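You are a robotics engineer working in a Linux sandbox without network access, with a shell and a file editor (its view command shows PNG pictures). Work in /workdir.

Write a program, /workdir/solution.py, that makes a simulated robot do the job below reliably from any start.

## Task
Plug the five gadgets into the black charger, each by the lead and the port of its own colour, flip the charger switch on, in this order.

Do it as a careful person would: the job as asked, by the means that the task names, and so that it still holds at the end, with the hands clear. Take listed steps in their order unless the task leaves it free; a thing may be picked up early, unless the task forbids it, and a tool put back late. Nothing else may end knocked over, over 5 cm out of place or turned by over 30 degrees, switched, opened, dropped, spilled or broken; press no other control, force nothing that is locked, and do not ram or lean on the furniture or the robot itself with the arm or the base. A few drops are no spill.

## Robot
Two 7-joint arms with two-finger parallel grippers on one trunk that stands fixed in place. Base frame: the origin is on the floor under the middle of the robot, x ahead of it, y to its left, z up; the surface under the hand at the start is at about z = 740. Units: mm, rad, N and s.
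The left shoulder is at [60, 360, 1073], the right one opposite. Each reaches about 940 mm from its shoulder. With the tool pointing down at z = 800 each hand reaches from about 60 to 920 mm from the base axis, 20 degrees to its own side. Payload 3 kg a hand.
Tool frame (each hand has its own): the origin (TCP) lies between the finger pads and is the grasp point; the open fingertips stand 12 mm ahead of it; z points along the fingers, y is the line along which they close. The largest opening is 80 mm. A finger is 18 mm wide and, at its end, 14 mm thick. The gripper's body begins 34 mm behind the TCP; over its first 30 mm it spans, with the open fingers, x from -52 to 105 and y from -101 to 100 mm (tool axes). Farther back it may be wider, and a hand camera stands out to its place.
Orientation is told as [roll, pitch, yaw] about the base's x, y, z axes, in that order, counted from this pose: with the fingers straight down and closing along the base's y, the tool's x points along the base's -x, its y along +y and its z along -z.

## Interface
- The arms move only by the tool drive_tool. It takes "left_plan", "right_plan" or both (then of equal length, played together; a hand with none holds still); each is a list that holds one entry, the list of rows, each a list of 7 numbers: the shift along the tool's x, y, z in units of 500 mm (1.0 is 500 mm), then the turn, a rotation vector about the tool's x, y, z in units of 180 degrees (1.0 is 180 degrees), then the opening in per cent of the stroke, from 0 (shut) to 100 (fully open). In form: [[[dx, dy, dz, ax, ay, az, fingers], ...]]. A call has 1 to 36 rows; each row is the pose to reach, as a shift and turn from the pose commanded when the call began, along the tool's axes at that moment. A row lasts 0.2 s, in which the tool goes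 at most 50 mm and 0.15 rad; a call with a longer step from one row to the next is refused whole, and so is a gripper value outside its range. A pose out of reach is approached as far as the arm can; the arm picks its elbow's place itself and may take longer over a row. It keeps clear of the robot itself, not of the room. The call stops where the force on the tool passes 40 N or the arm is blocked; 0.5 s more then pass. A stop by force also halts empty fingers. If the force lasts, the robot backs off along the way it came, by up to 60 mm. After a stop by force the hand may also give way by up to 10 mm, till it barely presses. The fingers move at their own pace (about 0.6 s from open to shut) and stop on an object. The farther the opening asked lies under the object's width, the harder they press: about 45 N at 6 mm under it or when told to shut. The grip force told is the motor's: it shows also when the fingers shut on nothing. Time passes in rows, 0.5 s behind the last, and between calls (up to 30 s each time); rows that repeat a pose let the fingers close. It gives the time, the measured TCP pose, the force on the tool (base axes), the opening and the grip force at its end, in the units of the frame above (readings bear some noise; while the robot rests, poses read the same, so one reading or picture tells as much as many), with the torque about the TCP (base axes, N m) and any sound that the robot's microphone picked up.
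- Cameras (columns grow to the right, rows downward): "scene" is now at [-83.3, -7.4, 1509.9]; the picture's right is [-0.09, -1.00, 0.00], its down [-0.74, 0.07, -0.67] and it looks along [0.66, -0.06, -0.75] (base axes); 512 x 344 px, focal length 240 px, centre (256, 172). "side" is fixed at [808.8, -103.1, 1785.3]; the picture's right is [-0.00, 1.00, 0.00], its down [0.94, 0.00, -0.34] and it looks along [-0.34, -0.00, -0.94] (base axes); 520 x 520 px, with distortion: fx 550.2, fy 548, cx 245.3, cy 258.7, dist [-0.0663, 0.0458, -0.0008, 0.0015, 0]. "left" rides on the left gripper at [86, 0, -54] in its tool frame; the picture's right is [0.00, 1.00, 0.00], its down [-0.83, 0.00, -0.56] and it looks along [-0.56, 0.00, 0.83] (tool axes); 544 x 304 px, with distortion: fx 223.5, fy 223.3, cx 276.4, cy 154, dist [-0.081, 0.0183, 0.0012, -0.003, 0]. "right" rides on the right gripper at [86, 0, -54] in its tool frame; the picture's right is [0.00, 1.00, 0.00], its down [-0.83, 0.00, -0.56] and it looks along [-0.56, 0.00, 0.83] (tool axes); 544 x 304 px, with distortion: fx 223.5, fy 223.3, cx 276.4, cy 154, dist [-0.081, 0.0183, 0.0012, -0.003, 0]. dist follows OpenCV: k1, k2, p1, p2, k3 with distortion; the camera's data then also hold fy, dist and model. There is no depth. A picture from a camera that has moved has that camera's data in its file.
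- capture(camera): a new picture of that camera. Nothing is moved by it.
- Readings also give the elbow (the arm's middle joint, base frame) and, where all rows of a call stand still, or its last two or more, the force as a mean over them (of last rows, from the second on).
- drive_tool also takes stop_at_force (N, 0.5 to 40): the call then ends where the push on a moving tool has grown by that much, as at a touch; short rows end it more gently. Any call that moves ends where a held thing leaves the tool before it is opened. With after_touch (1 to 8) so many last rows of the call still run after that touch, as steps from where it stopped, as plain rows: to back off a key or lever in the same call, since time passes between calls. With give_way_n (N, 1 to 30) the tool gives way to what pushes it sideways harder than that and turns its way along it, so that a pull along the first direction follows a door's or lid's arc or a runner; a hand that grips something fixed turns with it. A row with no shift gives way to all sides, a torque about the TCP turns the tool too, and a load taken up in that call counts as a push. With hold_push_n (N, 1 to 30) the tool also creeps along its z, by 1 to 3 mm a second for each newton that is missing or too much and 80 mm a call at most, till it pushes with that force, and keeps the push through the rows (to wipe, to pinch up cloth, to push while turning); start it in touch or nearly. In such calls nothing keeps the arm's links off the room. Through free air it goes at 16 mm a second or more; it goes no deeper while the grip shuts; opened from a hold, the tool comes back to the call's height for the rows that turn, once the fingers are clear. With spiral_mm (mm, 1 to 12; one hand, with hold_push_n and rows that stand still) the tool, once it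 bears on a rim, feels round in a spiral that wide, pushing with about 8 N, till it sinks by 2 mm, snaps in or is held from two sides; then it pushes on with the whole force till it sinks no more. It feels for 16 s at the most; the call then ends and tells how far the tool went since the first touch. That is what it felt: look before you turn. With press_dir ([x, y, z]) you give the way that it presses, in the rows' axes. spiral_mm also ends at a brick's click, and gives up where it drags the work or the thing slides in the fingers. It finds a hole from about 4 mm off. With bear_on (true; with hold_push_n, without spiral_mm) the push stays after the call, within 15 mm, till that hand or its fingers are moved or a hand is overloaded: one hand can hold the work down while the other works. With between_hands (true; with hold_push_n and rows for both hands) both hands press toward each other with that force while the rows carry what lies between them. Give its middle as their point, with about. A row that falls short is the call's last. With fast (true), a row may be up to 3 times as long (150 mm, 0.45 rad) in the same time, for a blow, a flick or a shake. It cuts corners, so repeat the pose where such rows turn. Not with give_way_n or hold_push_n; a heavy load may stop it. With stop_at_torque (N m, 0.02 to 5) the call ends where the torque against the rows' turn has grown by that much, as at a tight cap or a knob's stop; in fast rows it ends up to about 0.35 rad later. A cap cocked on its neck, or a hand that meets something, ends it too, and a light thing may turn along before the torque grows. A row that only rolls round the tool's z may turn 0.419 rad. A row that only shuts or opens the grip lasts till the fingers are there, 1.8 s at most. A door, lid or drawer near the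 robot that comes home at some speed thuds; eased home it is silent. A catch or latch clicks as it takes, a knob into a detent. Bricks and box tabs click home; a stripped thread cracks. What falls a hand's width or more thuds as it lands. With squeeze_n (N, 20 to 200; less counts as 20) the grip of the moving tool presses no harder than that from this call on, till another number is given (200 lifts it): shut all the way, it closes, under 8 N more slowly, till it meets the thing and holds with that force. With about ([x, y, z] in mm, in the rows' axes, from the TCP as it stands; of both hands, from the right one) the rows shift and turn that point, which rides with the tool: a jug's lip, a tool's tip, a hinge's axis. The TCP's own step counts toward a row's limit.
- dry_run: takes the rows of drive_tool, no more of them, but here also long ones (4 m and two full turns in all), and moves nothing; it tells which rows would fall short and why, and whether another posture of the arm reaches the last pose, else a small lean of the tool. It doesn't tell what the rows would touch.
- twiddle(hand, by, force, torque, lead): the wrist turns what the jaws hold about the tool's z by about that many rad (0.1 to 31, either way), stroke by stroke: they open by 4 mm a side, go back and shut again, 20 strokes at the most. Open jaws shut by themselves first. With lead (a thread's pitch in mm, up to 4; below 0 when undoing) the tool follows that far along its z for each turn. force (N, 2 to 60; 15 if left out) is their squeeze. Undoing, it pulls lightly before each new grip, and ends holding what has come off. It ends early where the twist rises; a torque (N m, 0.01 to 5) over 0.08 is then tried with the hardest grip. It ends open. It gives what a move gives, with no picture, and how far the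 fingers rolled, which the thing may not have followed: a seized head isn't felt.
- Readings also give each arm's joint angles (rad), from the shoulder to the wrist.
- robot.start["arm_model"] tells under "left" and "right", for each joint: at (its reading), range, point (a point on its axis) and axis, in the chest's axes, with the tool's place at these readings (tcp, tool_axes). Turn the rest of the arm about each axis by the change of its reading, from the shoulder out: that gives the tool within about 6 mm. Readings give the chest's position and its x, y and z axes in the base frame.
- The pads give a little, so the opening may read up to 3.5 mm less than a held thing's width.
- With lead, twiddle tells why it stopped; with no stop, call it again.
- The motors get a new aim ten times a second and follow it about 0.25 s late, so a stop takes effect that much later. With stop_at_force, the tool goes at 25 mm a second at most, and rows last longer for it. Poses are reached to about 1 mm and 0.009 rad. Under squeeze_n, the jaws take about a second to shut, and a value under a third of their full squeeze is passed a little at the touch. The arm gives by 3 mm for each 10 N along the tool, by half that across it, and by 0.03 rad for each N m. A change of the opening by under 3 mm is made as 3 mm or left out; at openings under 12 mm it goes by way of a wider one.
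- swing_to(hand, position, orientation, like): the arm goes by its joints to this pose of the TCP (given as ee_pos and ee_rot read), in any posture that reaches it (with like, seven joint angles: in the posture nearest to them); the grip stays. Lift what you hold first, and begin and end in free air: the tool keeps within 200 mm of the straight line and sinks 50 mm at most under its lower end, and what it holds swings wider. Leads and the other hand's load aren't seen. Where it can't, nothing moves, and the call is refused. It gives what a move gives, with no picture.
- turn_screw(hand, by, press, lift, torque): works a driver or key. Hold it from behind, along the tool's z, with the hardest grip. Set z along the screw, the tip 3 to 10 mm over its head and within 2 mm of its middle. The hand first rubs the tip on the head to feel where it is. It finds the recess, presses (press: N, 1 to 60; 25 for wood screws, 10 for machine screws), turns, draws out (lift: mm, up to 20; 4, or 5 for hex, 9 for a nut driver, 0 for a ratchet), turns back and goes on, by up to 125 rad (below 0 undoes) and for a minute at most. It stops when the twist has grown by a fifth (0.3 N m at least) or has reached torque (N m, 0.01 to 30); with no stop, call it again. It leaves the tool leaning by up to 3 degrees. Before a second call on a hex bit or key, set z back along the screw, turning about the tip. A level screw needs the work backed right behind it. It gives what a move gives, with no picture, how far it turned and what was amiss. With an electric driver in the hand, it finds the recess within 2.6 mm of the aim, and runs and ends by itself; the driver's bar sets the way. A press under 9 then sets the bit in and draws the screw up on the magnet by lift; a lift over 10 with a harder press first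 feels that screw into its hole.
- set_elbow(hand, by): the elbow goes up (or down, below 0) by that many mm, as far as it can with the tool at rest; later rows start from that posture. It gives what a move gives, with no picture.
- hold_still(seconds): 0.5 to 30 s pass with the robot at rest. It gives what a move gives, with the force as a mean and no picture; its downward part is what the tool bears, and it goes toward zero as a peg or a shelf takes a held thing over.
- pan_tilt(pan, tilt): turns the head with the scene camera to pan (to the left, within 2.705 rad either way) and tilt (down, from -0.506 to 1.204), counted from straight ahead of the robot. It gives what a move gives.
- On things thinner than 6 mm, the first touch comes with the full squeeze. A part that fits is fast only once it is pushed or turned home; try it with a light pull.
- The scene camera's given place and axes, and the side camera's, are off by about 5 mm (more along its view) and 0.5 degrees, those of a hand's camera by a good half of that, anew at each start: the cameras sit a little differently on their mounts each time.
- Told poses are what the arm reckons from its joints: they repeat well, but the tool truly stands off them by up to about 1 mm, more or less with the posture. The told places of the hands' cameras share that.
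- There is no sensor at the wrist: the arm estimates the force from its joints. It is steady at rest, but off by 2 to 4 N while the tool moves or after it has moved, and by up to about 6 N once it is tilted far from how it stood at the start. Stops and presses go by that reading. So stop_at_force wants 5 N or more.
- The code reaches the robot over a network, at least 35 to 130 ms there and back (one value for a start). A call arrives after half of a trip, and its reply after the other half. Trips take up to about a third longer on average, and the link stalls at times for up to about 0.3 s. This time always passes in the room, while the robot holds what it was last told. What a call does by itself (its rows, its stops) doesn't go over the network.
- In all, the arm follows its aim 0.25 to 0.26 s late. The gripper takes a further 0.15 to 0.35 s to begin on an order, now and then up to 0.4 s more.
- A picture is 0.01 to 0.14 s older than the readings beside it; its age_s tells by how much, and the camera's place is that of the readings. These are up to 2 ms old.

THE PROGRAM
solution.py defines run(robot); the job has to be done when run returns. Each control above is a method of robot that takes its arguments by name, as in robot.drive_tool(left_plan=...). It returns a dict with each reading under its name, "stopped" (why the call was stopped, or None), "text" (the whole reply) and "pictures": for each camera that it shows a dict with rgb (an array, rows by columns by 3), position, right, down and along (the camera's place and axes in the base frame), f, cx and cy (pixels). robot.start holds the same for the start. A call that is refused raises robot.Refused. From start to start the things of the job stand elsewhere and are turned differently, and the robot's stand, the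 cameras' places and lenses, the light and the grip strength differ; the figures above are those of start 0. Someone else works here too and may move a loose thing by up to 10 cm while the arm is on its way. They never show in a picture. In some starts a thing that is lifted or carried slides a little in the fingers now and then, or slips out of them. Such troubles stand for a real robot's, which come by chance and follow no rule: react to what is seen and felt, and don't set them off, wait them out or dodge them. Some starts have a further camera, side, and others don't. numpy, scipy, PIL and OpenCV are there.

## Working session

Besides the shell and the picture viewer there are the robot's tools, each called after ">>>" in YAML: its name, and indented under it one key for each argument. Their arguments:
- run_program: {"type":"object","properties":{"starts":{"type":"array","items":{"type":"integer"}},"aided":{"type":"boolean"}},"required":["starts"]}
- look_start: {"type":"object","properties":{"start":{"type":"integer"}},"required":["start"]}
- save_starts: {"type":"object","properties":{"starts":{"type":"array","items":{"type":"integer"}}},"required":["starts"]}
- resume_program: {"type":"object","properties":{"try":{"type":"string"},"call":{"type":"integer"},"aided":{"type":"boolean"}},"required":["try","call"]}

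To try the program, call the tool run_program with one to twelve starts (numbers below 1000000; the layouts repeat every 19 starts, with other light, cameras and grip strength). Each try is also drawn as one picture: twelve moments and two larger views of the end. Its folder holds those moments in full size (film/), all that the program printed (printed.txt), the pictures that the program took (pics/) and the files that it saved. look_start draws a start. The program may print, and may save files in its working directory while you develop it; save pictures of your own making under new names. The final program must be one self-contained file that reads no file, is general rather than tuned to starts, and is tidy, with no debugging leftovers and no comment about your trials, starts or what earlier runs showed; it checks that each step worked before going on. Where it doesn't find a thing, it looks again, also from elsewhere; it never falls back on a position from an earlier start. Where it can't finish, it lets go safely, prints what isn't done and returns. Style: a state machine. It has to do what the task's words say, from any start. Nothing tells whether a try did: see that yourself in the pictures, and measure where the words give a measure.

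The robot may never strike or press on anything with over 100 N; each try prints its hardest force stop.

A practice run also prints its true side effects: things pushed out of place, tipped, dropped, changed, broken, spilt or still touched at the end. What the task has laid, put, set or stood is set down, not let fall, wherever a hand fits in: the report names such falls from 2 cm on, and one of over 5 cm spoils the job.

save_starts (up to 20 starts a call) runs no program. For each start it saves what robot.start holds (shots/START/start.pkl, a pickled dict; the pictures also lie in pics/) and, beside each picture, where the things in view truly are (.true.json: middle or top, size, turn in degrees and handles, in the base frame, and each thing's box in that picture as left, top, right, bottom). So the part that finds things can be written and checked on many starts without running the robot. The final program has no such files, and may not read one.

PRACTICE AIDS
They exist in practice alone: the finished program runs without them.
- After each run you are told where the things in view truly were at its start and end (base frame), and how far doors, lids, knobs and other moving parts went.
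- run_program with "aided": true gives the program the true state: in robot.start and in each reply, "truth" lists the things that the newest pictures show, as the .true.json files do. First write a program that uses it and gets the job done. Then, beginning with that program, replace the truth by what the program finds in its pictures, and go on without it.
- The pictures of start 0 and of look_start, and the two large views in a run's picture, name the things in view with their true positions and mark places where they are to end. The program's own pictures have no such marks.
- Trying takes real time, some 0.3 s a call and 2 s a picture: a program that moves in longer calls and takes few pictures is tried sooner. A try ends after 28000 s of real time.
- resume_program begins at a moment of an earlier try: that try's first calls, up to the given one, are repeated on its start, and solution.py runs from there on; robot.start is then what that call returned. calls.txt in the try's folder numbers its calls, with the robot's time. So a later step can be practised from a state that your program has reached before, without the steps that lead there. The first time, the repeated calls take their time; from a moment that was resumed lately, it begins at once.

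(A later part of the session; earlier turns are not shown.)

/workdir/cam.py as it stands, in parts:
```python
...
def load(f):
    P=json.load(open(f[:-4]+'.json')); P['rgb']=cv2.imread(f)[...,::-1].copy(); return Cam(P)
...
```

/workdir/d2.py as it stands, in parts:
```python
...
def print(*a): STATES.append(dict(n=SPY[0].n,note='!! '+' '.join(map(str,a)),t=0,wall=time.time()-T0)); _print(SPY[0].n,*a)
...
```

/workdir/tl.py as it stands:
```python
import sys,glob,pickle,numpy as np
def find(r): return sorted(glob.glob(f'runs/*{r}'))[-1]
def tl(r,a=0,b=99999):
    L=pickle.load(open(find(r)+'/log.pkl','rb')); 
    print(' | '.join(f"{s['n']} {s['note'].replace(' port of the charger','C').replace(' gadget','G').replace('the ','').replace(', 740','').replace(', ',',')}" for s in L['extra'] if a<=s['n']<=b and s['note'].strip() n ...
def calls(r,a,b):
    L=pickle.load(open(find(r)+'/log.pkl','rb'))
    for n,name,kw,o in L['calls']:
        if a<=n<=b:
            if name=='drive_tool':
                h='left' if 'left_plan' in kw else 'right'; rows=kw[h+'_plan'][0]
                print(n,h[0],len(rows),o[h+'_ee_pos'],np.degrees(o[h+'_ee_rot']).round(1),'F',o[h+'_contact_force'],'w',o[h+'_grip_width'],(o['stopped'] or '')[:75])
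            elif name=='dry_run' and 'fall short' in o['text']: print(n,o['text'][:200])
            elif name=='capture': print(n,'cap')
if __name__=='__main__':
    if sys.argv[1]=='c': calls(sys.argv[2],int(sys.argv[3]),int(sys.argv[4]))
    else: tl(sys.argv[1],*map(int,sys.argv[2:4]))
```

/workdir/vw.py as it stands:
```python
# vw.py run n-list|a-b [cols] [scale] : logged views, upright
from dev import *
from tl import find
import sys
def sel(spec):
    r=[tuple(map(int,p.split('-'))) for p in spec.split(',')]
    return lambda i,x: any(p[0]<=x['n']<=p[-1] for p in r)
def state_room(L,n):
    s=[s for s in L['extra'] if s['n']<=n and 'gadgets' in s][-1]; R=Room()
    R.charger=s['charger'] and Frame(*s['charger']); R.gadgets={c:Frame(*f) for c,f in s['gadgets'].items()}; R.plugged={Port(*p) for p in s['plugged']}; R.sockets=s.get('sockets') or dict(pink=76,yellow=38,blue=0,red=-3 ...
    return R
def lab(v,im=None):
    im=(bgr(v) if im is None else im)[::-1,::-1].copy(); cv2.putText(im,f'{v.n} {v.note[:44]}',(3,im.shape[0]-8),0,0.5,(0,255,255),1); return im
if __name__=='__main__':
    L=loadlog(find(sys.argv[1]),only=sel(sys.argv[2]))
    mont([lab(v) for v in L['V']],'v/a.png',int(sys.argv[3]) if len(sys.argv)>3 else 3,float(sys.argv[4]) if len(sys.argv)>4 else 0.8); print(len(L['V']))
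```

View /workdir/v/a.png

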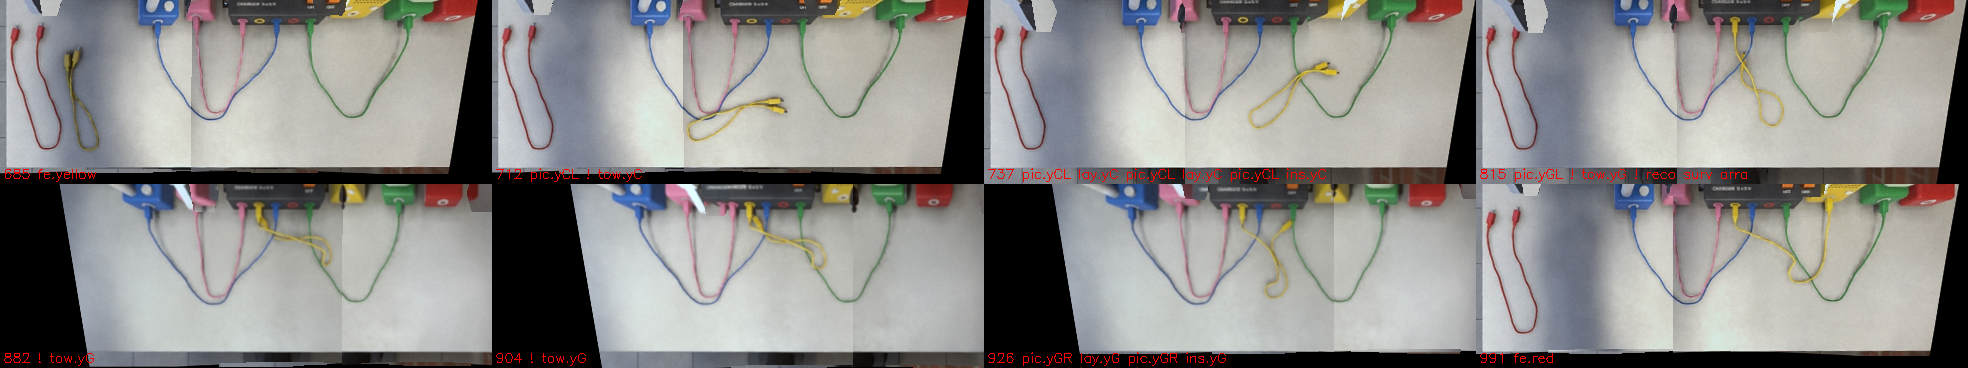

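```bash
cd /workdir && python tl.py c 029_start1063 672 690 | cut -c1-200; echo; python tl.py 029_start1068 300 1943 | cut -c1-2800; python tl.py c 029_start1068 1500 1584 | cut -c1-170 | tail -50
```

```text
672 cap
674 l 7 [589.9, 500.2, 1080.6] [0.1 0.3 0.1] F [3.1, 1.0, 1.0] w 80.1 
677 l 14 [377.2, 506.6, 820.0] [  0.    5.2 -75.1] F [2.2, 2.1, 1.8] w 24.4 
678 cap
681 l 6 [364.4, 557.7, 802.1] [ -0.2   0.  -90. ] F [0.7, 0.4, 1.8] w 24.4 
682 l 3 [365.2, 558.0, 767.8] [ -0.2   0.  -90. ] F [1.3, 0.1, 1.9] w 24.4 
683 l 14 [365.2, 558.2, 752.5] [ -0.1   0.  -90. ] F [1.5, 1.3, 1.7] w 24.4 stopped in row 12 (left hand): the force on the tool changed by as much as 
684 l 1 [365.2, 558.2, 752.5] [ -0.2   0.  -90. ] F [1.3, 1.2, 2.0] w 24.4 
685 l 6 [365.4, 557.7, 754.7] [  0.1   0.  -89.9] F [2.8, -0.1, 6.2] w 2.2 
686 l 22 [444.5, 559.9, 967.6] [  0.1   0.  -89.9] F [0.1, -1.1, 2.0] w 0.0 stopped in row 12 (left hand): the held thing left the tool; the commanded 
687 l 6 [444.5, 559.9, 967.4] [  0.1   0.  -89.9] F [0.2, -1.1, 2.0] w 24.1 
688 l 4 [443.7, 560.1, 1012.6] [  0.1   0.  -89.9] F [2.7, -0.8, 1.2] w 24.1 
690 l 15 [589.9, 500.3, 1080.6] [ 0.   0.  -0.1] F [2.6, 0.9, 3.4] w 80.1 

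353 !! The left hand has no free path. | 353 recover  | 354 survey  | 638 sort  | 646 shelve green 2 | 646 pick greenC [317,-8,-72] left | 657 lay greenC [318,-7,-70] [15,0,0,-3,1,0] | 663 sort  | 672 shelve green 2 | 690 sort  | 699 sort  | 708 shelve blue 2 | 725 sort  | 861 !! The right hand has no free path. | 861 recover  | 862 survey  | 1148 sort  | 1154 shelve pink 2 | 1172 sort  | 1187 pick pinkG [468,63,24] left | 1198 insert pinkG [24,0,0,-5,1,0] | 1229 pick pinkC [524,11,-43] left | 1241 insert pinkC [24,0,0,-5,1,0] | 1273 pick blueG [465,-86,-154] right | 1286 lay blueG [468,-85,42] [15,0,0,-10,4,0] | 1292 pick blueG [518,255,55] left | 1306 insert blueG [24,0,0,-5,1,0] | 1339 pick blueC [520,-78,-60] left | 1350 insert blueC [24,0,0,-5,1,0] | 1378 fetch green 2 | 1402 pick greenC [443,-57,-96] left | 1413 insert greenC [24,0,0,-5,1,0] | 1441 pick greenG [373,-71,-80] left | 1453 insert greenG [28,0,0,-8,1,0] | 1527 !! The plug doesn't go into greenG. | 1527 lay greenG [524,-276,1] [28,0,0,-8,1,0] | 1533 pick greenG [534,-225,30] right | 1537 !! The right hand was stopped on its way. | 1537 recover  | 1538 survey  | 1566 push green right | 1582 !! it found no way there; nothing moved | 1582 recover  | 1583 survey  | 1618 pick greenG [535,-226,17] left | 1633 lay greenG [537,-228,17] [15,0,0,-10,1,0] | 1639 pick greenG [534,-315,-30] left | 1652 insert greenG [28,0,0,-8,1,0] | 1682 fetch yellow 2 | 1707 pick yellowC [432,0,-77] left | 1719 insert yellowC [24,0,0,-5,1,0] | 1750 pick yellowG [399,-26,-79] left | 1765 insert yellowG [28,0,0,-8,1,0] | 1795 fetch red 2 | 1821 pick redC [433,34,-84] left | 1835 insert redC [24,0,0,-5,1,0] | 1865 pick redG [362,23,-69] left | 1876 lay redG [362,24,-67] [15,0,0,-3,1,0] | 1882 pick redG [489,-330,-55] right | 1897 insert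 redG [24,0,0,-5,1,0] | 1920 switch  | 1938 confirm  | 1943 !! All is plugged in and on. wall 4360
1515 l 3 [587.7, -276.3, 778.0] [  0.1 -27.7  -0.1] F [0.0, 2.9, -1.1] w 11.0 
1516 l 3 [590.1, -276.3, 777.8] [  0.1 -27.7  -0.2] F [-0.9, 1.4, -1.6] w 11.0 
1517 l 3 [590.2, -276.5, 776.6] [  0.2 -27.5   0. ] F [-7.3, 4.1, -3.9] w 11.0 
1518 l 3 [590.8, -276.5, 776.1] [  0.3 -27.3   0.2] F [-12.3, 6.8, -2.6] w 11.0 
1519 l 2 [590.9, -276.5, 776.1] [  0.3 -27.3   0.2] F [-12.4, 6.8, -2.3] w 11.0 
1520 l 3 [591.3, -276.9, 776.0] [  0.4 -27.2   0.3] F [-19.5, 10.4, -0.7] w 11.0 
1521 l 2 [591.3, -276.9, 776.0] [  0.4 -27.2   0.3] F [-19.5, 10.4, -0.6] w 11.0 
1522 l 2 [591.8, -277.1, 776.2] [  0.5 -27.1   0.3] F [-20.9, 11.7, -1.8] w 11.2 
1523 l 2 [591.8, -277.2, 776.2] [  0.5 -27.1   0.3] F [-22.4, 13.3, -0.1] w 11.2 
1524 l 2 [592.2, -277.6, 776.5] [  0.5 -27.1   0.2] F [-25.7, 13.3, 0.7] w 11.2 
1525 l 2 [592.3, -277.6, 776.5] [  0.5 -27.1   0.2] F [-25.5, 13.0, 0.4] w 11.2 
1526 l 6 [592.9, -275.7, 777.4] [  0.1 -27.7   0. ] F [1.5, 2.3, -5.6] w 11.2 
1527 l 8 [525.9, -273.3, 798.2] [  0.1 -27.9   0. ] F [2.2, 0.5, 2.3] w 11.0 
1529 l 7 [452.7, -272.7, 791.7] [  0.2 -27.8  29.8] F [-0.6, -0.4, 1.7] w 11.0 
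1530 l 6 [521.5, -232.0, 768.4] [  0.  -28.2  29.9] F [0.1, 4.1, -0.1] w 11.0 
1531 l 3 [521.8, -232.2, 757.1] [  0.  -28.2  29.9] F [1.0, 2.3, 0.2] w 11.0 
1532 l 6 [521.8, -232.2, 757.0] [  0.  -28.2  29.9] F [1.0, 2.2, 0.3] w 23.9 
1533 l 3 [502.9, -242.4, 796.2] [  0.  -28.2  29.9] F [1.9, 1.3, 0.2] w 23.9 
1535 l 21 [589.4, 500.5, 1080.9] [ 0.  -0.1  0.1] F [1.6, 2.6, 1.7] w 79.7 
1537 r 11 [554.3, -284.6, 916.3] [ 0.  -7.8  0. ] F [2.3, 1.0, 0.4] w 21.4 stopped in row 9 (right hand): the force on the tool passed its limit at 40
1538 r 4 [547.9, -285.5, 961.0] [ 0.  -7.8 -0.1] F [0.7, -1.9, -0.6] w 24.1 
1540 r 9 [590.0, -501.2, 1079.1] [ 0.2  0.  -0.3] F [-0.1, -1.2, -0.6] w 79.9 
1542 l 7 [559.6, 379.7, 1010.4] [ 0.  -0.1  0.1] F [1.6, 1.5, 3.3] w 79.7 
1543 cap
1545 l 8 [699.7, 259.6, 1030.3] [ 0.  15.2  0.1] F [0.3, 0.5, 2.3] w 79.7 
1546 cap
1548 l 7 [560.1, 250.2, 1030.2] [ 0.3 34.9  0.3] F [1.1, -0.4, 0.6] w 79.7 
1549 cap
1551 l 8 [579.2, 29.8, 1010.1] [-0.1 -0.1  0.1] F [0.4, 2.4, 2.3] w 79.7 
1552 cap
1554 l 14 [590.7, 500.7, 1079.5] [ 0.  -0.1  0. ] F [2.4, 1.2, 1.1] w 79.7 
1556 r 7 [559.1, -380.0, 1009.5] [0.  0.  0.1] F [1.4, -0.3, -1.0] w 79.9 
1557 cap
1559 r 8 [699.8, -259.9, 1029.5] [-0.3 15.  -0.1] F [0.6, 0.4, -1.0] w 79.9 
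1560 cap
1562 r 7 [559.7, -250.7, 1030.2] [-0.1 35.2 -0.1] F [0.3, 1.3, -0.9] w 79.9 
1563 cap
1565 r 8 [579.3, -29.7, 1010.7] [0.  0.1 0.2] F [0.0, -0.5, -1.1] w 79.9 
1566 cap
1568 r 10 [486.8, -273.5, 889.8] [0.  0.1 0.3] F [0.1, -0.9, -0.8] w 79.9 
1569 cap
1572 r 10 [523.6, -275.3, 817.3] [  0.  -40.3   1.5] F [1.9, -3.7, -0.4] w 35.5 
1573 r 3 [543.1, -274.5, 777.2] [ -0.2 -39.8   1.5] F [2.1, -2.1, 0.3] w 35.5 
1574 r 19 [609.1, -271.3, 778.2] [ -0.2 -40.    0. ] F [-8.6, -2.6, 0.7] w 35.5 
1575 r 2 [609.1, -271.4, 778.5] [ -0.2 -40.    0.1] F [-10.2, -2.5, 0.8] w 35.5 
1576 r 5 [577.8, -271.3, 817.6] [ -0.1 -40.1   0. ] F [1.8, -2.6, 0.2] w 35.5 
1578 r 9 [538.5, -271.4, 890.1] [-0.1 -0.1 -0.1] F [0.8, -1.6, -1.3] w 79.9 
1579 cap
1581 r 10 [590.9, -500.4, 1079.7] [-0.1  0.2  0.1] F [0.6, -0.9, -0.8] w 79.9 
1583 r 4 [590.6, -499.4, 1124.6] [-0.1  0.2  0.1] F [1.0, -0.4, -2.1] w 79.9 
```

```bash
cd /workdir && for r in 1063 1067 1068 1079; do echo $r; python tl.py c 029_start$r 0 2000 | grep -B1 -A1 "passed its limit\|blocked" | cut -c1-150; done; python tl.py 029_start1068 0 360 | cut -c1-900; python tl.py c 029_start1068 200 645 | cut -c1-130 | head -60
```

```text
1063
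456 l 3 [351.9, 357.8, 769.0] [  0.  -15.  -90.1] F [1.5, -1.0, 3.1] w 24.4 
457 l 14 [352.0, 358.4, 754.6] [  0.  -14.9 -90.1] F [0.6, 0.9, 2.9] w 24.4 stopped in row 12 (left hand): the force on the tool passed its limit at 4
458 l 1 [351.9, 358.3, 754.4] [ -0.1 -15.  -90.1] F [0.5, 0.4, 2.7] w 24.4 
--
595 l 3 [497.9, -6.1, 769.5] [  0.1 -23.7 -75.8] F [0.8, 0.3, 3.0] w 24.1 
596 l 14 [497.8, -6.4, 755.0] [  0.1 -23.7 -75.8] F [-0.5, 1.1, 4.4] w 24.1 stopped in row 12 (left hand): the force on the tool passed its limit at 4
597 l 1 [497.8, -5.0, 755.7] [  0.  -24.  -75.4] F [0.5, 1.5, 2.8] w 24.1 
1067
472 l 3 [355.8, 359.2, 766.4] [  0.    0.  -89.9] F [0.7, -0.4, 0.1] w 23.8 
473 l 14 [356.1, 358.9, 752.3] [  0.    0.  -89.9] F [0.0, -0.6, 0.7] w 23.6 stopped in row 12 (left hand): the force on the tool passed its limit at 
474 l 1 [356.1, 358.8, 752.4] [  0.   -0.1 -89.9] F [0.5, -0.7, -0.8] w 23.8 
1068
1535 l 21 [589.4, 500.5, 1080.9] [ 0.  -0.1  0.1] F [1.6, 2.6, 1.7] w 79.7 
1537 r 11 [554.3, -284.6, 916.3] [ 0.  -7.8  0. ] F [2.3, 1.0, 0.4] w 21.4 stopped in row 9 (right hand): the force on the tool passed its limit at 40
1538 r 4 [547.9, -285.5, 961.0] [ 0.  -7.8 -0.1] F [0.7, -1.9, -0.6] w 24.1 
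1079
212 l 3 [543.1, 235.3, 769.7] [  0.2 -15.1 -30. ] F [-1.3, 0.0, 0.4] w 24.1 
213 l 14 [542.6, 235.3, 754.2] [  0.1 -15.1 -30. ] F [-0.5, -0.3, 1.6] w 24.1 stopped in row 12 (left hand): the force on the tool passed its limit at
214 l 1 [542.6, 235.3, 754.2] [  0.2 -15.1 -30. ] F [-0.6, -0.4, 1.3] w 24.1 
0 survey  | 30 push red right | 43 push pink left | 60 push blue left | 76 carry yellow right | 94 push green right | 107 push yellow right | 124 identify  | 127 sort  | 136 shelve red 2 | 154 sort  | 160 shelve yellow 2 | 177 sort  | 353 !! The left hand has no free path. | 353 recover  | 354 survey  wall 4360
200 left hand would fall short: row 1, 2, 3, 4, 5, 6 (row 1: joint 4 at its end (1 is at the shoulder); short by 78.0 mm and 0.0 r
201 left hand would fall short: row 1, 2, 3, 4, 5, 6 (row 1: joint 4 at its end (1 is at the shoulder); short by 78.0 mm and 0.0 r
202 left hand would fall short: row 1, 2, 3, 4, 5, 6 (row 1: joint 4 at its end (1 is at the shoulder); short by 148.0 mm and 0.0 
203 left hand would fall short: row 1, 2, 3, 4, 5, 6 (row 1: joint 4 at its end (1 is at the shoulder); short by 148.0 mm and 0.0 
204 left hand would fall short: row 1, 2, 3, 4, 5, 6 (row 1: joint 4 at its end (1 is at the shoulder); short by 238.0 mm and 0.0 
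205 left hand would fall short: row 1, 2, 3, 4, 5, 6 (row 1: joint 4 at its end (1 is at the shoulder); short by 238.0 mm and 0.0 
206 left hand would fall short: row 2, 3, 4, 5, 6 (row 2: joint 4 at its end (1 is at the shoulder); short by 67.0 mm and 0.436 ra
207 left hand would fall short: row 1, 2, 3, 4, 5, 6 (row 1: joint 4 at its end (1 is at the shoulder); short by 78.0 mm and 0.0 r
208 left hand would fall short: row 1, 2, 3, 4, 5, 6 (row 1: joint 4 at its end (1 is at the shoulder); short by 148.0 mm and 0.0 
209 left hand would fall short: row 1, 2, 3, 4, 5, 6 (row 1: joint 4 at its end (1 is at the shoulder); short by 238.0 mm and 0.0 
211 left hand would fall short: row 2, 3, 4, 5, 6 (row 2: joint 4 at its end (1 is at the shoulder); short by 82.0 mm and 0.436 ra
212 left hand would fall short: row 2, 3, 4, 5, 6 (row 2: joint 4 at its end (1 is at the shoulder); short by 81.0 mm and 0.436 ra
213 left hand would fall short: row 1, 2, 3, 4, 5, 6 (row 1: joint 4 at its end (1 is at the shoulder); short by 78.0 mm and 0.0 r
214 left hand would fall short: row 1, 2, 3, 4, 5, 6 (row 1: joint 4 at its end (1 is at the shoulder); short by 78.0 mm and 0.0 r
215 left hand would fall short: row 2, 3, 4, 5, 6 (row 2: joint 4 at its end (1 is at the shoulder); short by 73.0 mm and 0.436 ra
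216 left hand would fall short: row 1, 2, 3, 4, 5, 6 (row 1: joint 4 at its end (1 is at the shoulder); short by 78.0 mm and 0.0 r
217 left hand would fall short: row 1, 2, 3, 4, 5, 6 (row 1: joint 4 at its end (1 is at the shoulder); short by 148.0 mm and 0.0 
218 left hand would fall short: row 1, 2, 3, 4, 5, 6 (row 1: joint 4 at its end (1 is at the shoulder); short by 148.0 mm and 0.0 
219 left hand would fall short: row 1, 2, 3, 4, 5, 6 (row 1: joint 4 at its end (1 is at the shoulder); short by 148.0 mm and 0.0 
220 left hand would fall short: row 1, 2, 3, 4, 5, 6 (row 1: joint 4 at its end (1 is at the shoulder); short by 238.0 mm and 0.0 
221 left hand would fall short: row 1, 2, 3, 4, 5, 6 (row 1: joint 4 at its end (1 is at the shoulder); short by 238.0 mm and 0.0 
222 left hand would fall short: row 1, 2, 3, 4, 5, 6 (row 1: joint 4 at its end (1 is at the shoulder); short by 238.0 mm and 0.0 
223 left hand would fall short: row 2, 3, 4, 5, 6 (row 2: joint 4 at its end (1 is at the shoulder); short by 76.0 mm and 0.436 ra
224 left hand would fall short: row 2, 3, 4, 5, 6 (row 2: joint 4 at its end (1 is at the shoulder); short by 71.0 mm and 0.436 ra
225 left hand would fall short: row 1, 2, 3, 4, 5, 6 (row 1: joint 4 at its end (1 is at the shoulder); short by 78.0 mm and 0.0 r
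226 left hand would fall short: row 1, 2, 3, 4, 5, 6 (row 1: joint 4 at its end (1 is at the shoulder); short by 78.0 mm and 0.0 r
227 left hand would fall short: row 1, 2, 3, 4, 5, 6 (row 1: joint 4 at its end (1 is at the shoulder); short by 148.0 mm and 0.0 
228 left hand would fall short: row 1, 2, 3, 4, 5, 6 (row 1: joint 4 at its end (1 is at the shoulder); short by 148.0 mm and 0.0 
229 left hand would fall short: row 1, 2, 3, 4, 5, 6 (row 1: joint 4 at its end (1 is at the shoulder); short by 238.0 mm and 0.0 
230 left hand would fall short: row 1, 2, 3, 4, 5, 6 (row 1: joint 4 at its end (1 is at the shoulder); short by 238.0 mm and 0.0 
231 left hand would fall short: row 2, 3, 4, 5, 6 (row 2: joint 4 at its end (1 is at the shoulder); short by 71.0 mm and 0.436 ra
232 left hand would fall short: row 2, 3, 4, 5, 6 (row 2: joint 4 at its end (1 is at the shoulder); short by 70.0 mm and 0.436 ra
233 left hand would fall short: row 1, 2, 3, 4, 5, 6 (row 1: joint 4 at its end (1 is at the shoulder); short by 78.0 mm and 0.0 r
234 left hand would fall short: row 1, 2, 3, 4, 5, 6 (row 1: joint 4 at its end (1 is at the shoulder); short by 78.0 mm and 0.0 r
235 left hand would fall short: row 1, 2, 3, 4, 5, 6 (row 1: joint 4 at its end (1 is at the shoulder); short by 148.0 mm and 0.0 
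236 left hand would fall short: row 1, 2, 3, 4, 5, 6 (row 1: joint 4 at its end (1 is at the shoulder); short by 148.0 mm and 0.0 
237 left hand would fall short: row 1, 2, 3, 4, 5, 6 (row 1: joint 4 at its end (1 is at the shoulder); short by 238.0 mm and 0.0 
238 left hand would fall short: row 1, 2, 3, 4, 5, 6 (row 1: joint 4 at its end (1 is at the shoulder); short by 238.0 mm and 0.0 
239 left hand would fall short: row 2, 3, 4, 5, 6 (row 2: joint 4 at its end (1 is at the shoulder); short by 67.0 mm and 0.436 ra
240 left hand would fall short: row 1, 2, 3, 4, 5, 6 (row 1: joint 4 at its end (1 is at the shoulder); short by 78.0 mm and 0.0 r
241 left hand would fall short: row 1, 2, 3, 4, 5, 6 (row 1: joint 4 at its end (1 is at the shoulder); short by 148.0 mm and 0.0 
242 left hand would fall short: row 1, 2, 3, 4, 5, 6 (row 1: joint 4 at its end (1 is at the shoulder); short by 238.0 mm and 0.0 
244 left hand would fall short: row 2, 3, 4, 5, 6 (row 2: joint 4 at its end (1 is at the shoulder); short by 82.0 mm and 0.436 ra
245 left hand would fall short: row 2, 3, 4, 5, 6 (row 2: joint 4 at its end (1 is at the shoulder); short by 81.0 mm and 0.436 ra
246 left hand would fall short: row 1, 2, 3, 4, 5, 6 (row 1: joint 4 at its end (1 is at the shoulder); short by 78.0 mm and 0.0 r
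247 left hand would fall short: row 1, 2, 3, 4, 5, 6 (row 1: joint 4 at its end (1 is at the shoulder); short by 78.0 mm and 0.0 r
248 left hand would fall short: row 2, 3, 4, 5, 6 (row 2: joint 4 at its end (1 is at the shoulder); short by 73.0 mm and 0.436 ra
249 left hand would fall short: row 1, 2, 3, 4, 5, 6 (row 1: joint 4 at its end (1 is at the shoulder); short by 78.0 mm and 0.0 r
250 left hand would fall short: row 1, 2, 3, 4, 5, 6 (row 1: joint 4 at its end (1 is at the shoulder); short by 148.0 mm and 0.0 
251 left hand would fall short: row 1, 2, 3, 4, 5, 6 (row 1: joint 4 at its end (1 is at the shoulder); short by 148.0 mm and 0.0 
252 left hand would fall short: row 1, 2, 3, 4, 5, 6 (row 1: joint 4 at its end (1 is at the shoulder); short by 148.0 mm and 0.0 
253 left hand would fall short: row 1, 2, 3, 4, 5, 6 (row 1: joint 4 at its end (1 is at the shoulder); short by 238.0 mm and 0.0 
254 left hand would fall short: row 1, 2, 3, 4, 5, 6 (row 1: joint 4 at its end (1 is at the shoulder); short by 238.0 mm and 0.0 
255 left hand would fall short: row 1, 2, 3, 4, 5, 6 (row 1: joint 4 at its end (1 is at the shoulder); short by 238.0 mm and 0.0 
256 left hand would fall short: row 2, 3, 4, 5, 6 (row 2: joint 4 at its end (1 is at the shoulder); short by 76.0 mm and 0.436 ra
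257 left hand would fall short: row 2, 3, 4, 5, 6 (row 2: joint 4 at its end (1 is at the shoulder); short by 71.0 mm and 0.436 ra
258 left hand would fall short: row 1, 2, 3, 4, 5, 6 (row 1: joint 4 at its end (1 is at the shoulder); short by 78.0 mm and 0.0 r
259 left hand would fall short: row 1, 2, 3, 4, 5, 6 (row 1: joint 4 at its end (1 is at the shoulder); short by 78.0 mm and 0.0 r
260 left hand would fall short: row 1, 2, 3, 4, 5, 6 (row 1: joint 4 at its end (1 is at the shoulder); short by 148.0 mm and 0.0 
261 left hand would fall short: row 1, 2, 3, 4, 5, 6 (row 1: joint 4 at its end (1 is at the shoulder); short by 148.0 mm and 0.0 Traceback (most recent call last):
  File "/workdir/tl.py", line 16, in <module>
    if sys.argv[1]=='c': calls(sys.argv[2],int(sys.argv[3]),int(sys.argv[4]))
                         ~~~~~^^^^^^^^^^^^^^^^^^^^^^^^^^^^^^^^^^^^^^^^^^^^^^^
  File "/workdir/tl.py", line 13, in calls
    elif name=='dry_run' and 'fall short' in o['text']: print(n,o['text'][:200])
                                                        ~~~~~^^^^^^^^^^^^^^^^^^^
BrokenPipeError: [Errno 32] Broken pipe
```

```bash
cd /workdir && timeout 200 python vw.py 029_start1068 1453-1470,1557-1580 4 0.8; python tl.py c 029_start1068 1453 1480 | cut -c1-130
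```

```text
8
1453 l 3 [370.3, -56.6, 800.7] [ -0.1 -28.  -77. ] F [1.9, 3.3, 0.7] w 11.0 
1455 l 15 [554.1, -271.9, 870.4] [  0.1 -28.    0.1] F [1.4, 1.7, 0.4] w 11.0 
1456 cap
1458 l 6 [574.9, -275.0, 805.4] [  0.1 -28.    0.1] F [1.5, 3.1, 1.1] w 11.0 
1459 cap
1460 l 4 [581.1, -274.6, 777.7] [  0.1 -28.    0.1] F [2.2, 0.9, 0.4] w 11.0 
1461 l 3 [585.7, -273.7, 777.7] [  0.1 -28.    0.1] F [1.7, 1.8, 0.4] w 11.0 
1462 l 3 [588.0, -273.8, 778.2] [  0.1 -27.9   0.1] F [-1.1, 1.1, 2.0] w 11.0 
1463 l 3 [588.6, -273.8, 778.1] [  0.1 -27.9   0.2] F [-3.6, 2.7, 2.7] w 11.0 
1464 l 2 [588.8, -273.8, 778.1] [  0.1 -27.9   0.2] F [-4.6, 3.4, 2.9] w 11.0 
1465 l 3 [589.7, -274.0, 778.2] [ -0.1 -27.6   0.3] F [-10.7, 6.8, 3.7] w 11.0 
1466 l 2 [591.1, -274.1, 778.2] [ -0.1 -27.6   0.3] F [-10.5, 5.9, 3.3] w 11.0 
1467 l 2 [591.2, -274.2, 778.2] [ -0.1 -27.6   0.3] F [-12.9, 7.2, 3.7] w 11.0 
1468 l 3 [591.9, -274.7, 778.4] [  0.  -27.5   0.3] F [-16.3, 10.1, 4.5] w 11.0 
1469 l 2 [592.3, -274.9, 778.5] [  0.  -27.4   0.4] F [-17.6, 11.2, 4.5] w 11.0 
1470 l 2 [592.3, -274.9, 778.4] [  0.  -27.4   0.4] F [-17.5, 11.3, 4.4] w 11.0 
1471 l 2 [592.6, -274.9, 778.4] [  0.  -27.3   0.4] F [-20.4, 13.0, 5.2] w 11.2 
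1472 l 2 [592.8, -275.1, 778.4] [  0.1 -27.3   0.5] F [-22.6, 14.1, 6.4] w 11.2 
1473 l 6 [592.7, -274.5, 778.1] [ -0.4 -27.8   0. ] F [1.6, 1.0, 1.4] w 11.2 
1474 l 3 [581.4, -273.4, 779.1] [ -0.3 -27.6   0.1] F [3.9, 3.4, -3.0] w 11.0 
1475 l 3 [585.2, -274.0, 780.4] [ -0.2 -28.    0.1] F [-1.2, 3.8, -1.8] w 11.0 
1476 l 3 [587.8, -273.6, 780.4] [ -0.2 -28.    0.2] F [1.3, 2.7, -0.8] w 11.0 
1477 l 3 [590.5, -273.6, 780.4] [ -0.2 -28.    0.2] F [-0.7, 3.1, -0.2] w 11.0 
1478 l 3 [591.2, -273.3, 779.1] [ -0.1 -27.7   0.2] F [-4.6, 4.7, -0.9] w 11.0 
1479 l 2 [591.2, -274.0, 778.4] [  0.  -27.6   0.2] F [-7.4, 5.8, -1.8] w 11.0 
1480 l 3 [591.3, -274.2, 778.4] [  0.1 -27.4   0.3] F [-13.6, 9.9, -0.7] w 11.0 
```

View /workdir/v/a.png

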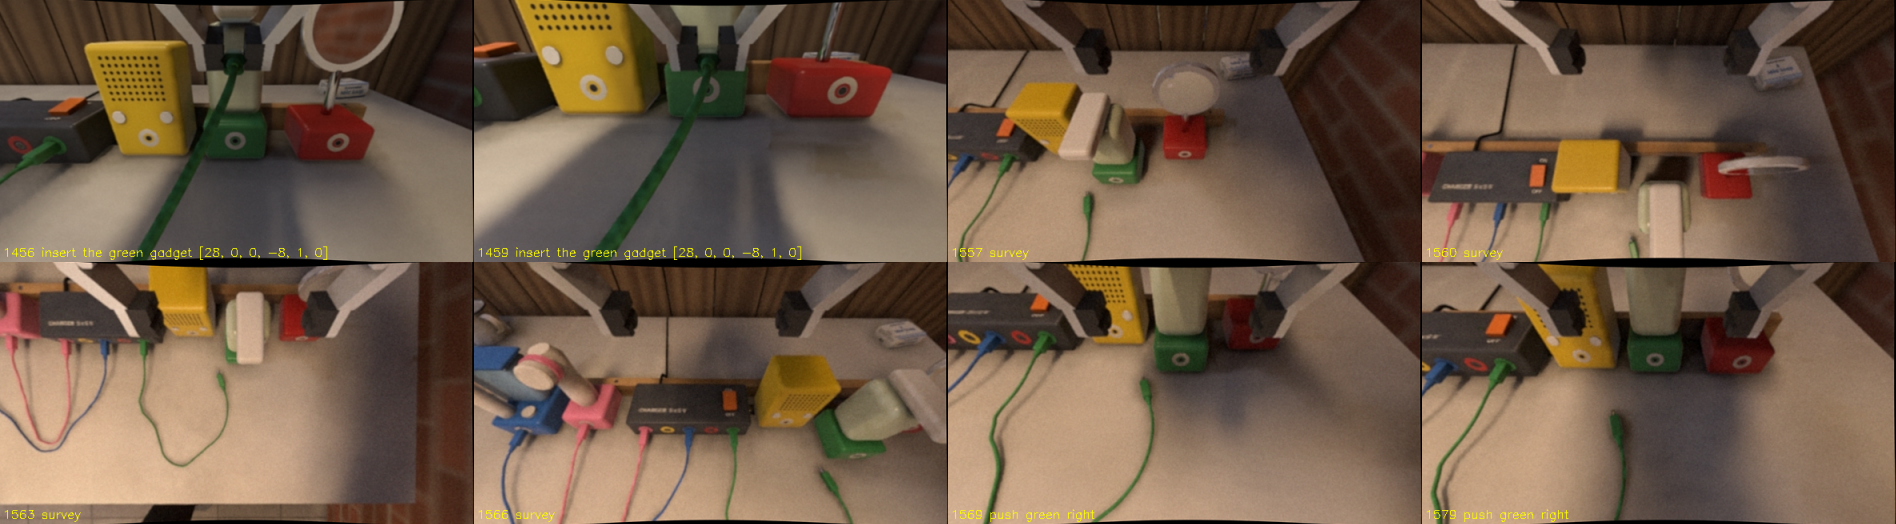

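```bash
cd /workdir && python tl.py c 029_start1068 1652 1675 | cut -c1-130; cat ins.py; python ins.py 029_start1068 | cut -c1-200; python tl.py c 029_start1068 168 200 | cut -c1-150 | head -14
```

```text
1652 l 3 [522.9, -308.2, 800.9] [  0.1 -28.1 -34.8] F [-0.2, 2.9, 1.0] w 11.0 
1654 l 8 [553.4, -271.3, 870.3] [ -0.2 -27.8  -0.6] F [1.6, 1.5, 0.0] w 11.0 
1655 cap
1657 l 6 [574.8, -272.8, 805.5] [ -0.2 -27.8  -0.1] F [0.6, 2.1, -0.1] w 11.0 
1658 cap
1659 l 4 [581.6, -272.1, 777.5] [ -0.2 -27.9   0.4] F [0.1, 0.9, -1.6] w 11.0 
1660 l 3 [586.6, -272.5, 777.7] [ -0.2 -27.9   0.4] F [0.4, 1.0, 1.9] w 11.0 
1661 l 3 [588.5, -272.8, 777.5] [  0.1 -28.1   0.3] F [-4.2, 2.3, 2.6] w 11.0 
1662 l 2 [589.4, -272.8, 777.7] [  0.1 -28.1   0.4] F [-6.7, 3.4, 2.3] w 11.0 
1663 l 2 [589.4, -272.9, 777.7] [  0.1 -28.    0.4] F [-9.1, 4.3, 2.6] w 11.0 
1664 l 3 [590.8, -272.9, 777.7] [  0.1 -28.    0.4] F [-12.3, 5.0, 2.5] w 11.0 
1665 l 2 [590.9, -273.0, 777.7] [  0.2 -27.9   0.5] F [-13.9, 5.8, 3.0] w 11.0 
1666 l 3 [591.7, -273.4, 777.7] [  0.2 -27.8   0.5] F [-18.1, 7.8, 4.5] w 11.0 
1667 l 2 [592.2, -273.5, 777.7] [  0.3 -27.8   0.5] F [-19.8, 8.5, 4.5] w 11.0 
1668 l 2 [592.2, -273.7, 777.7] [  0.3 -27.8   0.6] F [-20.9, 9.1, 4.8] w 11.0 
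1669 l 2 [596.1, -273.4, 777.7] [  0.2 -27.9   0.4] F [-13.1, 6.1, 3.3] w 11.0 
1670 l 3 [596.1, -273.5, 777.8] [  0.7 -27.7   0.1] F [-24.6, 11.9, 4.6] w 11.0 
1671 l 5 [596.0, -273.1, 777.5] [  0.2 -28.2  -0.2] F [0.4, -1.2, 0.4] w 11.2 
1672 l 6 [597.0, -273.1, 777.5] [  0.2 -28.2  -0.2] F [2.6, 1.5, 1.5] w 23.9 
1673 l 4 [575.8, -272.1, 816.7] [  0.2 -28.2  -0.2] F [2.2, 1.8, 2.0] w 23.9 
1675 l 9 [564.3, -249.2, 930.5] [ 0.1 -0.1  1.2] F [2.6, 0.9, 0.6] w 23.9 
# ins.py runs : depth/force course of each insertion
import sys,pickle,numpy as np
from tl import find
for run in sys.argv[1:]:
    L=pickle.load(open(find(run)+'/log.pkl','rb')); S=[s for s in L['extra'] if not s['note'].startswith('!!')]
    for k,s in enumerate(S):
        if not s['note'].startswith(('insert','reseat')): continue
        end=S[k+1]['n'] if k+1<len(S) else 1e9
        C=[(n,('left' if 'left_plan' in kw else 'right'),o) for n,name,kw,o in L['calls'] if s['n']<n<=end and name=='drive_tool']
        C=[('*'*('snap' in o['text']),o[h+'_ee_pos'],o[h+'_contact_force']) for n,h,o in C if o[h+'_ee_pos'][2]<790 and o[h+'_grip_width']<15]
        if len(C)<2: continue
        x0=C[0][1][0]+15
        w=s['note'].split()
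        print(run[-3:].strip('rt'),s['n'],w[2]+('C' if 'charger' in s['note'] else 'G'),' '.join(f"{p[0]-x0:.1f}/{-f[0]:.0f}{n}" for n,p,f in C[2:]), 'side',np.round(max([c[2] for c in C],key=lambda f:-f[0])[1:]))
068 1198 pinkG -6.9/0 -5.2/4 -4.0/8 -2.3/7 -1.0/8* 0.1/9 0.1/12 0.1/4 side [5. 2.]
068 1241 pinkC -7.4/1 -6.0/3 -5.6/5 -5.6/6 -4.2/8 -3.3/12 -3.1/13 1.0/10* 1.3/20 1.3/1 side [10.  4.]
068 1306 blueG -7.7/-1 -6.1/2 -5.2/5 -4.9/6 -3.5/12 -2.9/15 -0.9/10 0.9/12* 0.9/17 0.9/0 side [3. 4.]
068 1350 blueC -7.2/-0 -5.7/4 -4.9/7 -4.6/8 -3.0/13 -1.2/13 0.7/12* 0.7/17 0.7/3 side [6. 5.]
068 1413 greenC -7.8/1 -6.3/3 -5.6/6 -5.0/7 -5.0/7 -2.3/9 -0.6/9* -0.4/15 -0.4/2 side [8. 4.]
068 1453 greenG -8.1/1 -7.5/4 -7.3/5 -6.4/11 -5.0/10 -4.9/13 -4.2/16 -3.8/18 -3.8/18 -3.5/20 -3.3/23 -3.4/-2 -14.7/-4 -10.9/1 -8.3/-1 -5.6/1 -4.9/5 -4.9/7 -4.8/14 -4.3/18 -4.2/19 -3.6/22 -3.4/24 -3.1/
068 1652 greenG -8.1/4 -7.2/7 -7.2/9 -5.8/12 -5.7/14 -4.9/18 -4.4/20 -4.4/21 -0.5/13* -0.5/25 -0.6/-0 side [12.  5.]
068 1719 yellowC -7.4/2 -6.1/6 -5.6/10 -5.6/10 -4.4/13 -4.0/16 -4.0/16 -3.2/21 -0.1/16* 1.0/19 1.0/23 0.9/3 side [9. 6.]
068 1765 yellowG -7.7/-0 -5.5/1 -4.7/5 -4.7/5 -2.6/8 -0.4/7* -0.4/13 -0.5/-2 side [12.  6.]
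068 1835 redC -7.2/1 -5.5/4 -5.0/7 -4.5/8 -4.5/8 -3.3/11 -3.1/13 0.2/12* 0.8/19 0.9/21 0.8/-0 side [10.  6.]
068 1897 redG -7.1/2 -4.7/6 -3.7/9 -3.5/10 -0.5/10 1.3/13* 1.4/21 1.3/4 side [ 2. -3.]
168 l 14 [413.6, 256.0, 752.3] [ 0.2  0.  15. ] F [0.0, 2.1, 3.3] w 23.6 stopped in row 13 (left hand): the force on the tool changed by as much as 
169 l 1 [413.7, 256.0, 752.3] [-0.2  0.1 15.1] F [0.7, 1.4, 2.2] w 23.6 
170 l 6 [413.9, 255.9, 752.5] [-0.1  0.  15. ] F [1.2, 1.6, 1.8] w 2.2 
171 l 22 [511.2, 154.5, 1053.6] [ 0.  -0.1 31.8] F [1.4, 1.6, 1.0] w 2.0 
172 l 20 [575.8, 490.0, 1052.9] [ 0.   0.2 97.8] F [1.0, 0.2, 1.4] w 2.0 
173 l 22 [379.2, 461.3, 827.1] [-0.1  0.2 97.9] F [1.8, 0.5, 0.6] w 2.0 
174 l 6 [312.6, 451.6, 767.1] [-0.1  0.3 98.3] F [2.6, 1.4, 3.1] w 2.2 
175 l 6 [312.6, 451.5, 766.7] [ 0.   0.3 98.3] F [2.1, 0.7, 3.5] w 79.9 
176 l 3 [313.4, 452.0, 792.0] [ 0.   0.2 98.3] F [0.4, 2.4, 3.0] w 79.9 
177 cap
178 left hand would fall short: row 2, 3, 4, 5, 6 (row 2: joint 4 at its end (1 is at the shoulder); short by 82.0 mm and 0.436 rad; another posture o
179 left hand would fall short: row 2, 3, 4, 5, 6 (row 2: joint 4 at its end (1 is at the shoulder); short by 81.0 mm and 0.436 rad; another posture o
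180 left hand would fall short: row 1, 2, 3, 4, 5, 6 (row 1: joint 4 at its end (1 is at the shoulder); short by 78.0 mm and 0.0 rad; another posture 
181 left hand would fall short: row 1, 2, 3, 4, 5, 6 (row 1: joint 4 at its end (1 is at the shoulder); short by 78.0 mm and 0.0 rad; another posture 
```

```bash
cd /workdir && python tl.py c 029_start1068 715 1150 | grep -v "fall short" | cut -c1-150 | head -24; python tl.py c 029_start1068 726 728 | cut -c1-220;  echo; python tl.py 029_start1079 100 1351 | cut -c1-1500; python tl.py c 029_start1079 300 760 | grep -v "fall short" | cut -c1-150 | head -24
cat > t85.py <<'E'
import sys,pickle,glob,numpy as np
res=[]
for d in sorted(sum([glob.glob(f'runs/{r}_*') for r in sys.argv[1:]],[])):
    try: L=pickle.load(open(d+'/log.pkl','rb'))
    except Exception: continue
    C=[(n,('left' if 'left_plan' in kw else 'right'),o) for n,name,kw,o in L['calls'] if name=='drive_tool']
    for a,b in zip(C,C[1:]):
        if 'snap' in b[2]['text']: res.append((round(-a[2][a[1]+'_contact_force'][0]),d[-4:],b[0]))
f=np.array([r[0] for r in res]); print(len(f),np.percentile(f,[10,50,90,99]),sorted(res)[-12:])
E
timeout 500 python t85.py 022 023 024 029
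```

```text
715 r 3 [463.7, -359.0, 766.2] [ 0.   0.1 15. ] F [0.8, 0.2, -1.3] w 24.1 
716 r 14 [464.3, -359.0, 752.1] [ 0.  0. 15.] F [0.1, -0.4, 1.0] w 24.1 stopped in row 14 (right hand): the force on the tool changed by as much as
717 r 1 [464.3, -359.0, 752.1] [ 0.  0. 15.] F [0.6, -0.3, -0.3] w 24.1 
718 r 6 [464.3, -359.0, 752.1] [ 0.  0. 15.] F [0.6, -0.3, -0.3] w 2.0 
719 r 22 [423.0, -126.0, 1078.1] [ 0.2 -0.1  7.7] F [0.6, -0.7, -1.8] w 2.0 
720 r 11 [512.9, -79.5, 1078.0] [ -0.1   0.  -41.6] F [-0.5, -1.0, -1.8] w 2.0 
721 r 22 [376.5, -231.7, 845.7] [  0.    0.  -42.1] F [-0.2, -0.5, -2.1] w 2.0 
722 r 8 [318.7, -296.1, 767.2] [  0.    0.1 -42.1] F [0.7, -0.3, -0.6] w 2.0 
723 r 6 [318.6, -295.9, 767.1] [ -0.1   0.1 -42. ] F [1.1, 0.3, -1.5] w 79.9 
724 r 3 [319.2, -296.3, 792.1] [ -0.2   0.  -42.1] F [0.9, 0.6, -1.3] w 79.9 
725 cap
862 r 4 [319.4, -296.1, 792.0] [ -0.1   0.1 -42.1] F [0.5, 0.6, -1.5] w 79.9 
1123 l 7 [560.2, 379.6, 1010.1] [ 0.1 -0.1  0.1] F [1.6, 0.0, 0.8] w 79.6 
1124 cap
1126 l 8 [700.5, 259.8, 1030.2] [-0.1 15.2  0. ] F [1.3, 0.6, 1.2] w 79.6 
1127 cap
1129 l 7 [559.4, 250.1, 1030.2] [-0.1 35.1  0. ] F [0.3, -0.4, 3.1] w 79.6 
1130 cap
1132 l 8 [579.6, 29.7, 1010.4] [-0.1  0.2  0.1] F [2.0, 2.3, 0.4] w 79.6 
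1133 cap
1135 l 14 [590.4, 500.4, 1079.8] [-0.1  0.   0. ] F [1.3, -0.4, 1.9] w 79.6 
1138 r 7 [560.2, -379.8, 1009.6] [0.  0.1 0.1] F [1.4, -0.8, -0.2] w 79.9 
1139 cap
1141 r 8 [700.2, -260.0, 1029.1] [-0.2 14.9 -0.2] F [-0.3, 0.3, -1.0] w 79.9 
726 right hand would fall short: row 2, 3, 4 (row 2: joint 4 at its end (1 is at the shoulder); short by 147.0 mm and 0.436 rad; another posture of the arm reaches the last pose)
727 right hand would fall short: row 2, 3, 4 (row 2: joint 4 at its end (1 is at the shoulder); short by 135.0 mm and 0.436 rad; another posture of the arm reaches the last pose)
728 right hand would fall short: row 1, 2, 3, 4 (row 1: joint 4 at its end (1 is at the shoulder); short by 78.0 mm and 0.0 rad; another posture of the arm reaches the last pose)

108 push green right | 121 push yellow right | 137 identify  | 140 sort  | 149 shelve red 2 | 167 sort  | 176 shelve green 2 | 194 sort  | 200 shelve yellow 2 | 222 sort  | 231 sort  | 240 shelve pink 2 | 257 sort  | 263 shelve blue 2 | 280 sort  | 456 !! The right hand has no free path. | 456 recover  | 457 survey  | 743 sort  | 757 pick pinkG [492,62,3] left | 768 insert pinkG [24,0,0,-5,1,0] | 804 pick pinkC [508,-20,-73] left | 815 insert pinkC [24,0,0,-5,1,0] | 846 pick blueG [468,-88,48] right | 858 insert blueG [24,0,0,-5,1,0] | 892 pick blueC [526,-130,-62] right | 904 insert blueC [28,0,0,-8,1,0] | 936 fetch yellow 2 | 963 pick yellowC [437,-70,-74] left | 974 insert yellowC [24,0,0,-5,1,0] | 1005 pick yellowG [392,-73,-67] left | 1017 insert yellowG [28,0,0,-8,1,0] | 1044 fetch green 1 | 1072 pick greenC [415,-165,-67] left | 1075 !! The fingers have no room at green plug. | 1075 tow greenC [415,-162,-69] | 1097 pick greenC [510,-77,59] left | 1100 !! The fingers have no room at green plug.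 | 1100 tow greenC [511,-74,56] | 1122 pick greenC [535,-79,31] left | 1135 insert greenC [24,0,0,-5,1,0] | 1163 pick greenG [499,-204,-86] left | 1174 insert greenG [28,0,0,-8,1,0] | 1204 fetch red 2 | 1230 pick redC [441,21,-85] left | 1241 insert redC [24,0,0,-5,1,0] | 1271 pick redG [365,4,-70] left | 1282 lay redG [365,8,-69] [15,0,0,-3,1,0] | 1288 pick redG [504,-347,-55] right | 1303 insert redG [24,0,0,-5,1,0] | 1329 switch  | 1346 confirm  | 1351 !! All is plugged in and 
457 r 3 [319.2, -296.7, 791.9] [ -0.2  -0.2 -41.9] F [0.2, -1.2, 0.2] w 79.6 
718 l 7 [559.6, 380.0, 1009.7] [ 0.  -0.1  0. ] F [-0.4, 0.2, 0.4] w 79.6 
719 cap
721 l 8 [700.2, 259.8, 1029.8] [ 0.1 15.1 -0.1] F [0.3, -0.2, 0.5] w 79.6 
722 cap
724 l 7 [559.8, 249.7, 1029.9] [-0.1 34.9  0.1] F [1.2, 0.2, -0.2] w 79.6 
725 cap
727 l 8 [580.0, 29.9, 1010.3] [0.1 0.  0.2] F [-0.6, -0.4, 0.2] w 79.6 
728 cap
730 l 14 [590.9, 500.5, 1079.7] [-0.1 -0.1  0. ] F [-1.1, 0.3, 1.1] w 79.6 
733 r 7 [559.6, -380.2, 1009.5] [-0.1  0.  -0.1] F [0.5, -1.0, 0.3] w 79.6 
734 cap
736 r 8 [700.2, -259.7, 1029.8] [-0.3 14.9 -0.3] F [1.5, -0.5, -0.3] w 79.6 
737 cap
739 r 7 [560.2, -250.1, 1029.6] [ 0.  34.9  0.2] F [1.3, 1.3, -0.4] w 79.6 
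740 cap
742 r 8 [580.4, -29.4, 1009.5] [0.2 0.1 0.2] F [-0.2, -1.6, 0.3] w 79.6 
743 cap
745 r 7 [490.7, -14.4, 1030.0] [-0.2 27.  -0.4] F [0.1, 0.9, -1.4] w 79.6 
746 cap
748 r 10 [490.6, -325.3, 1030.5] [-0.3 27.  -0.1] F [0.2, 1.6, 0.1] w 79.6 
749 cap
751 r 8 [590.2, -499.7, 1080.0] [ 0.   0.2 -0.2] F [-0.1, -2.0, 0.6] w 79.6 
753 l 8 [491.3, 355.6, 1030.3] [-0.1 26.9  0. ] F [0.4, 0.5, -0.4] w 79.6 
394 [ 9. 14. 20. 24.] [(23, '1043', 681), (23, '1049', 596), (23, '1049', 752), (23, '1065', 570), (23, '1079', 1257), (24, '1045', 362), (24, '1057', 518), (24, '1065', 400), (24, '1079', 992), (25, '1029', 667), (26, '1039', 820), (27, '1047', 457)]
```

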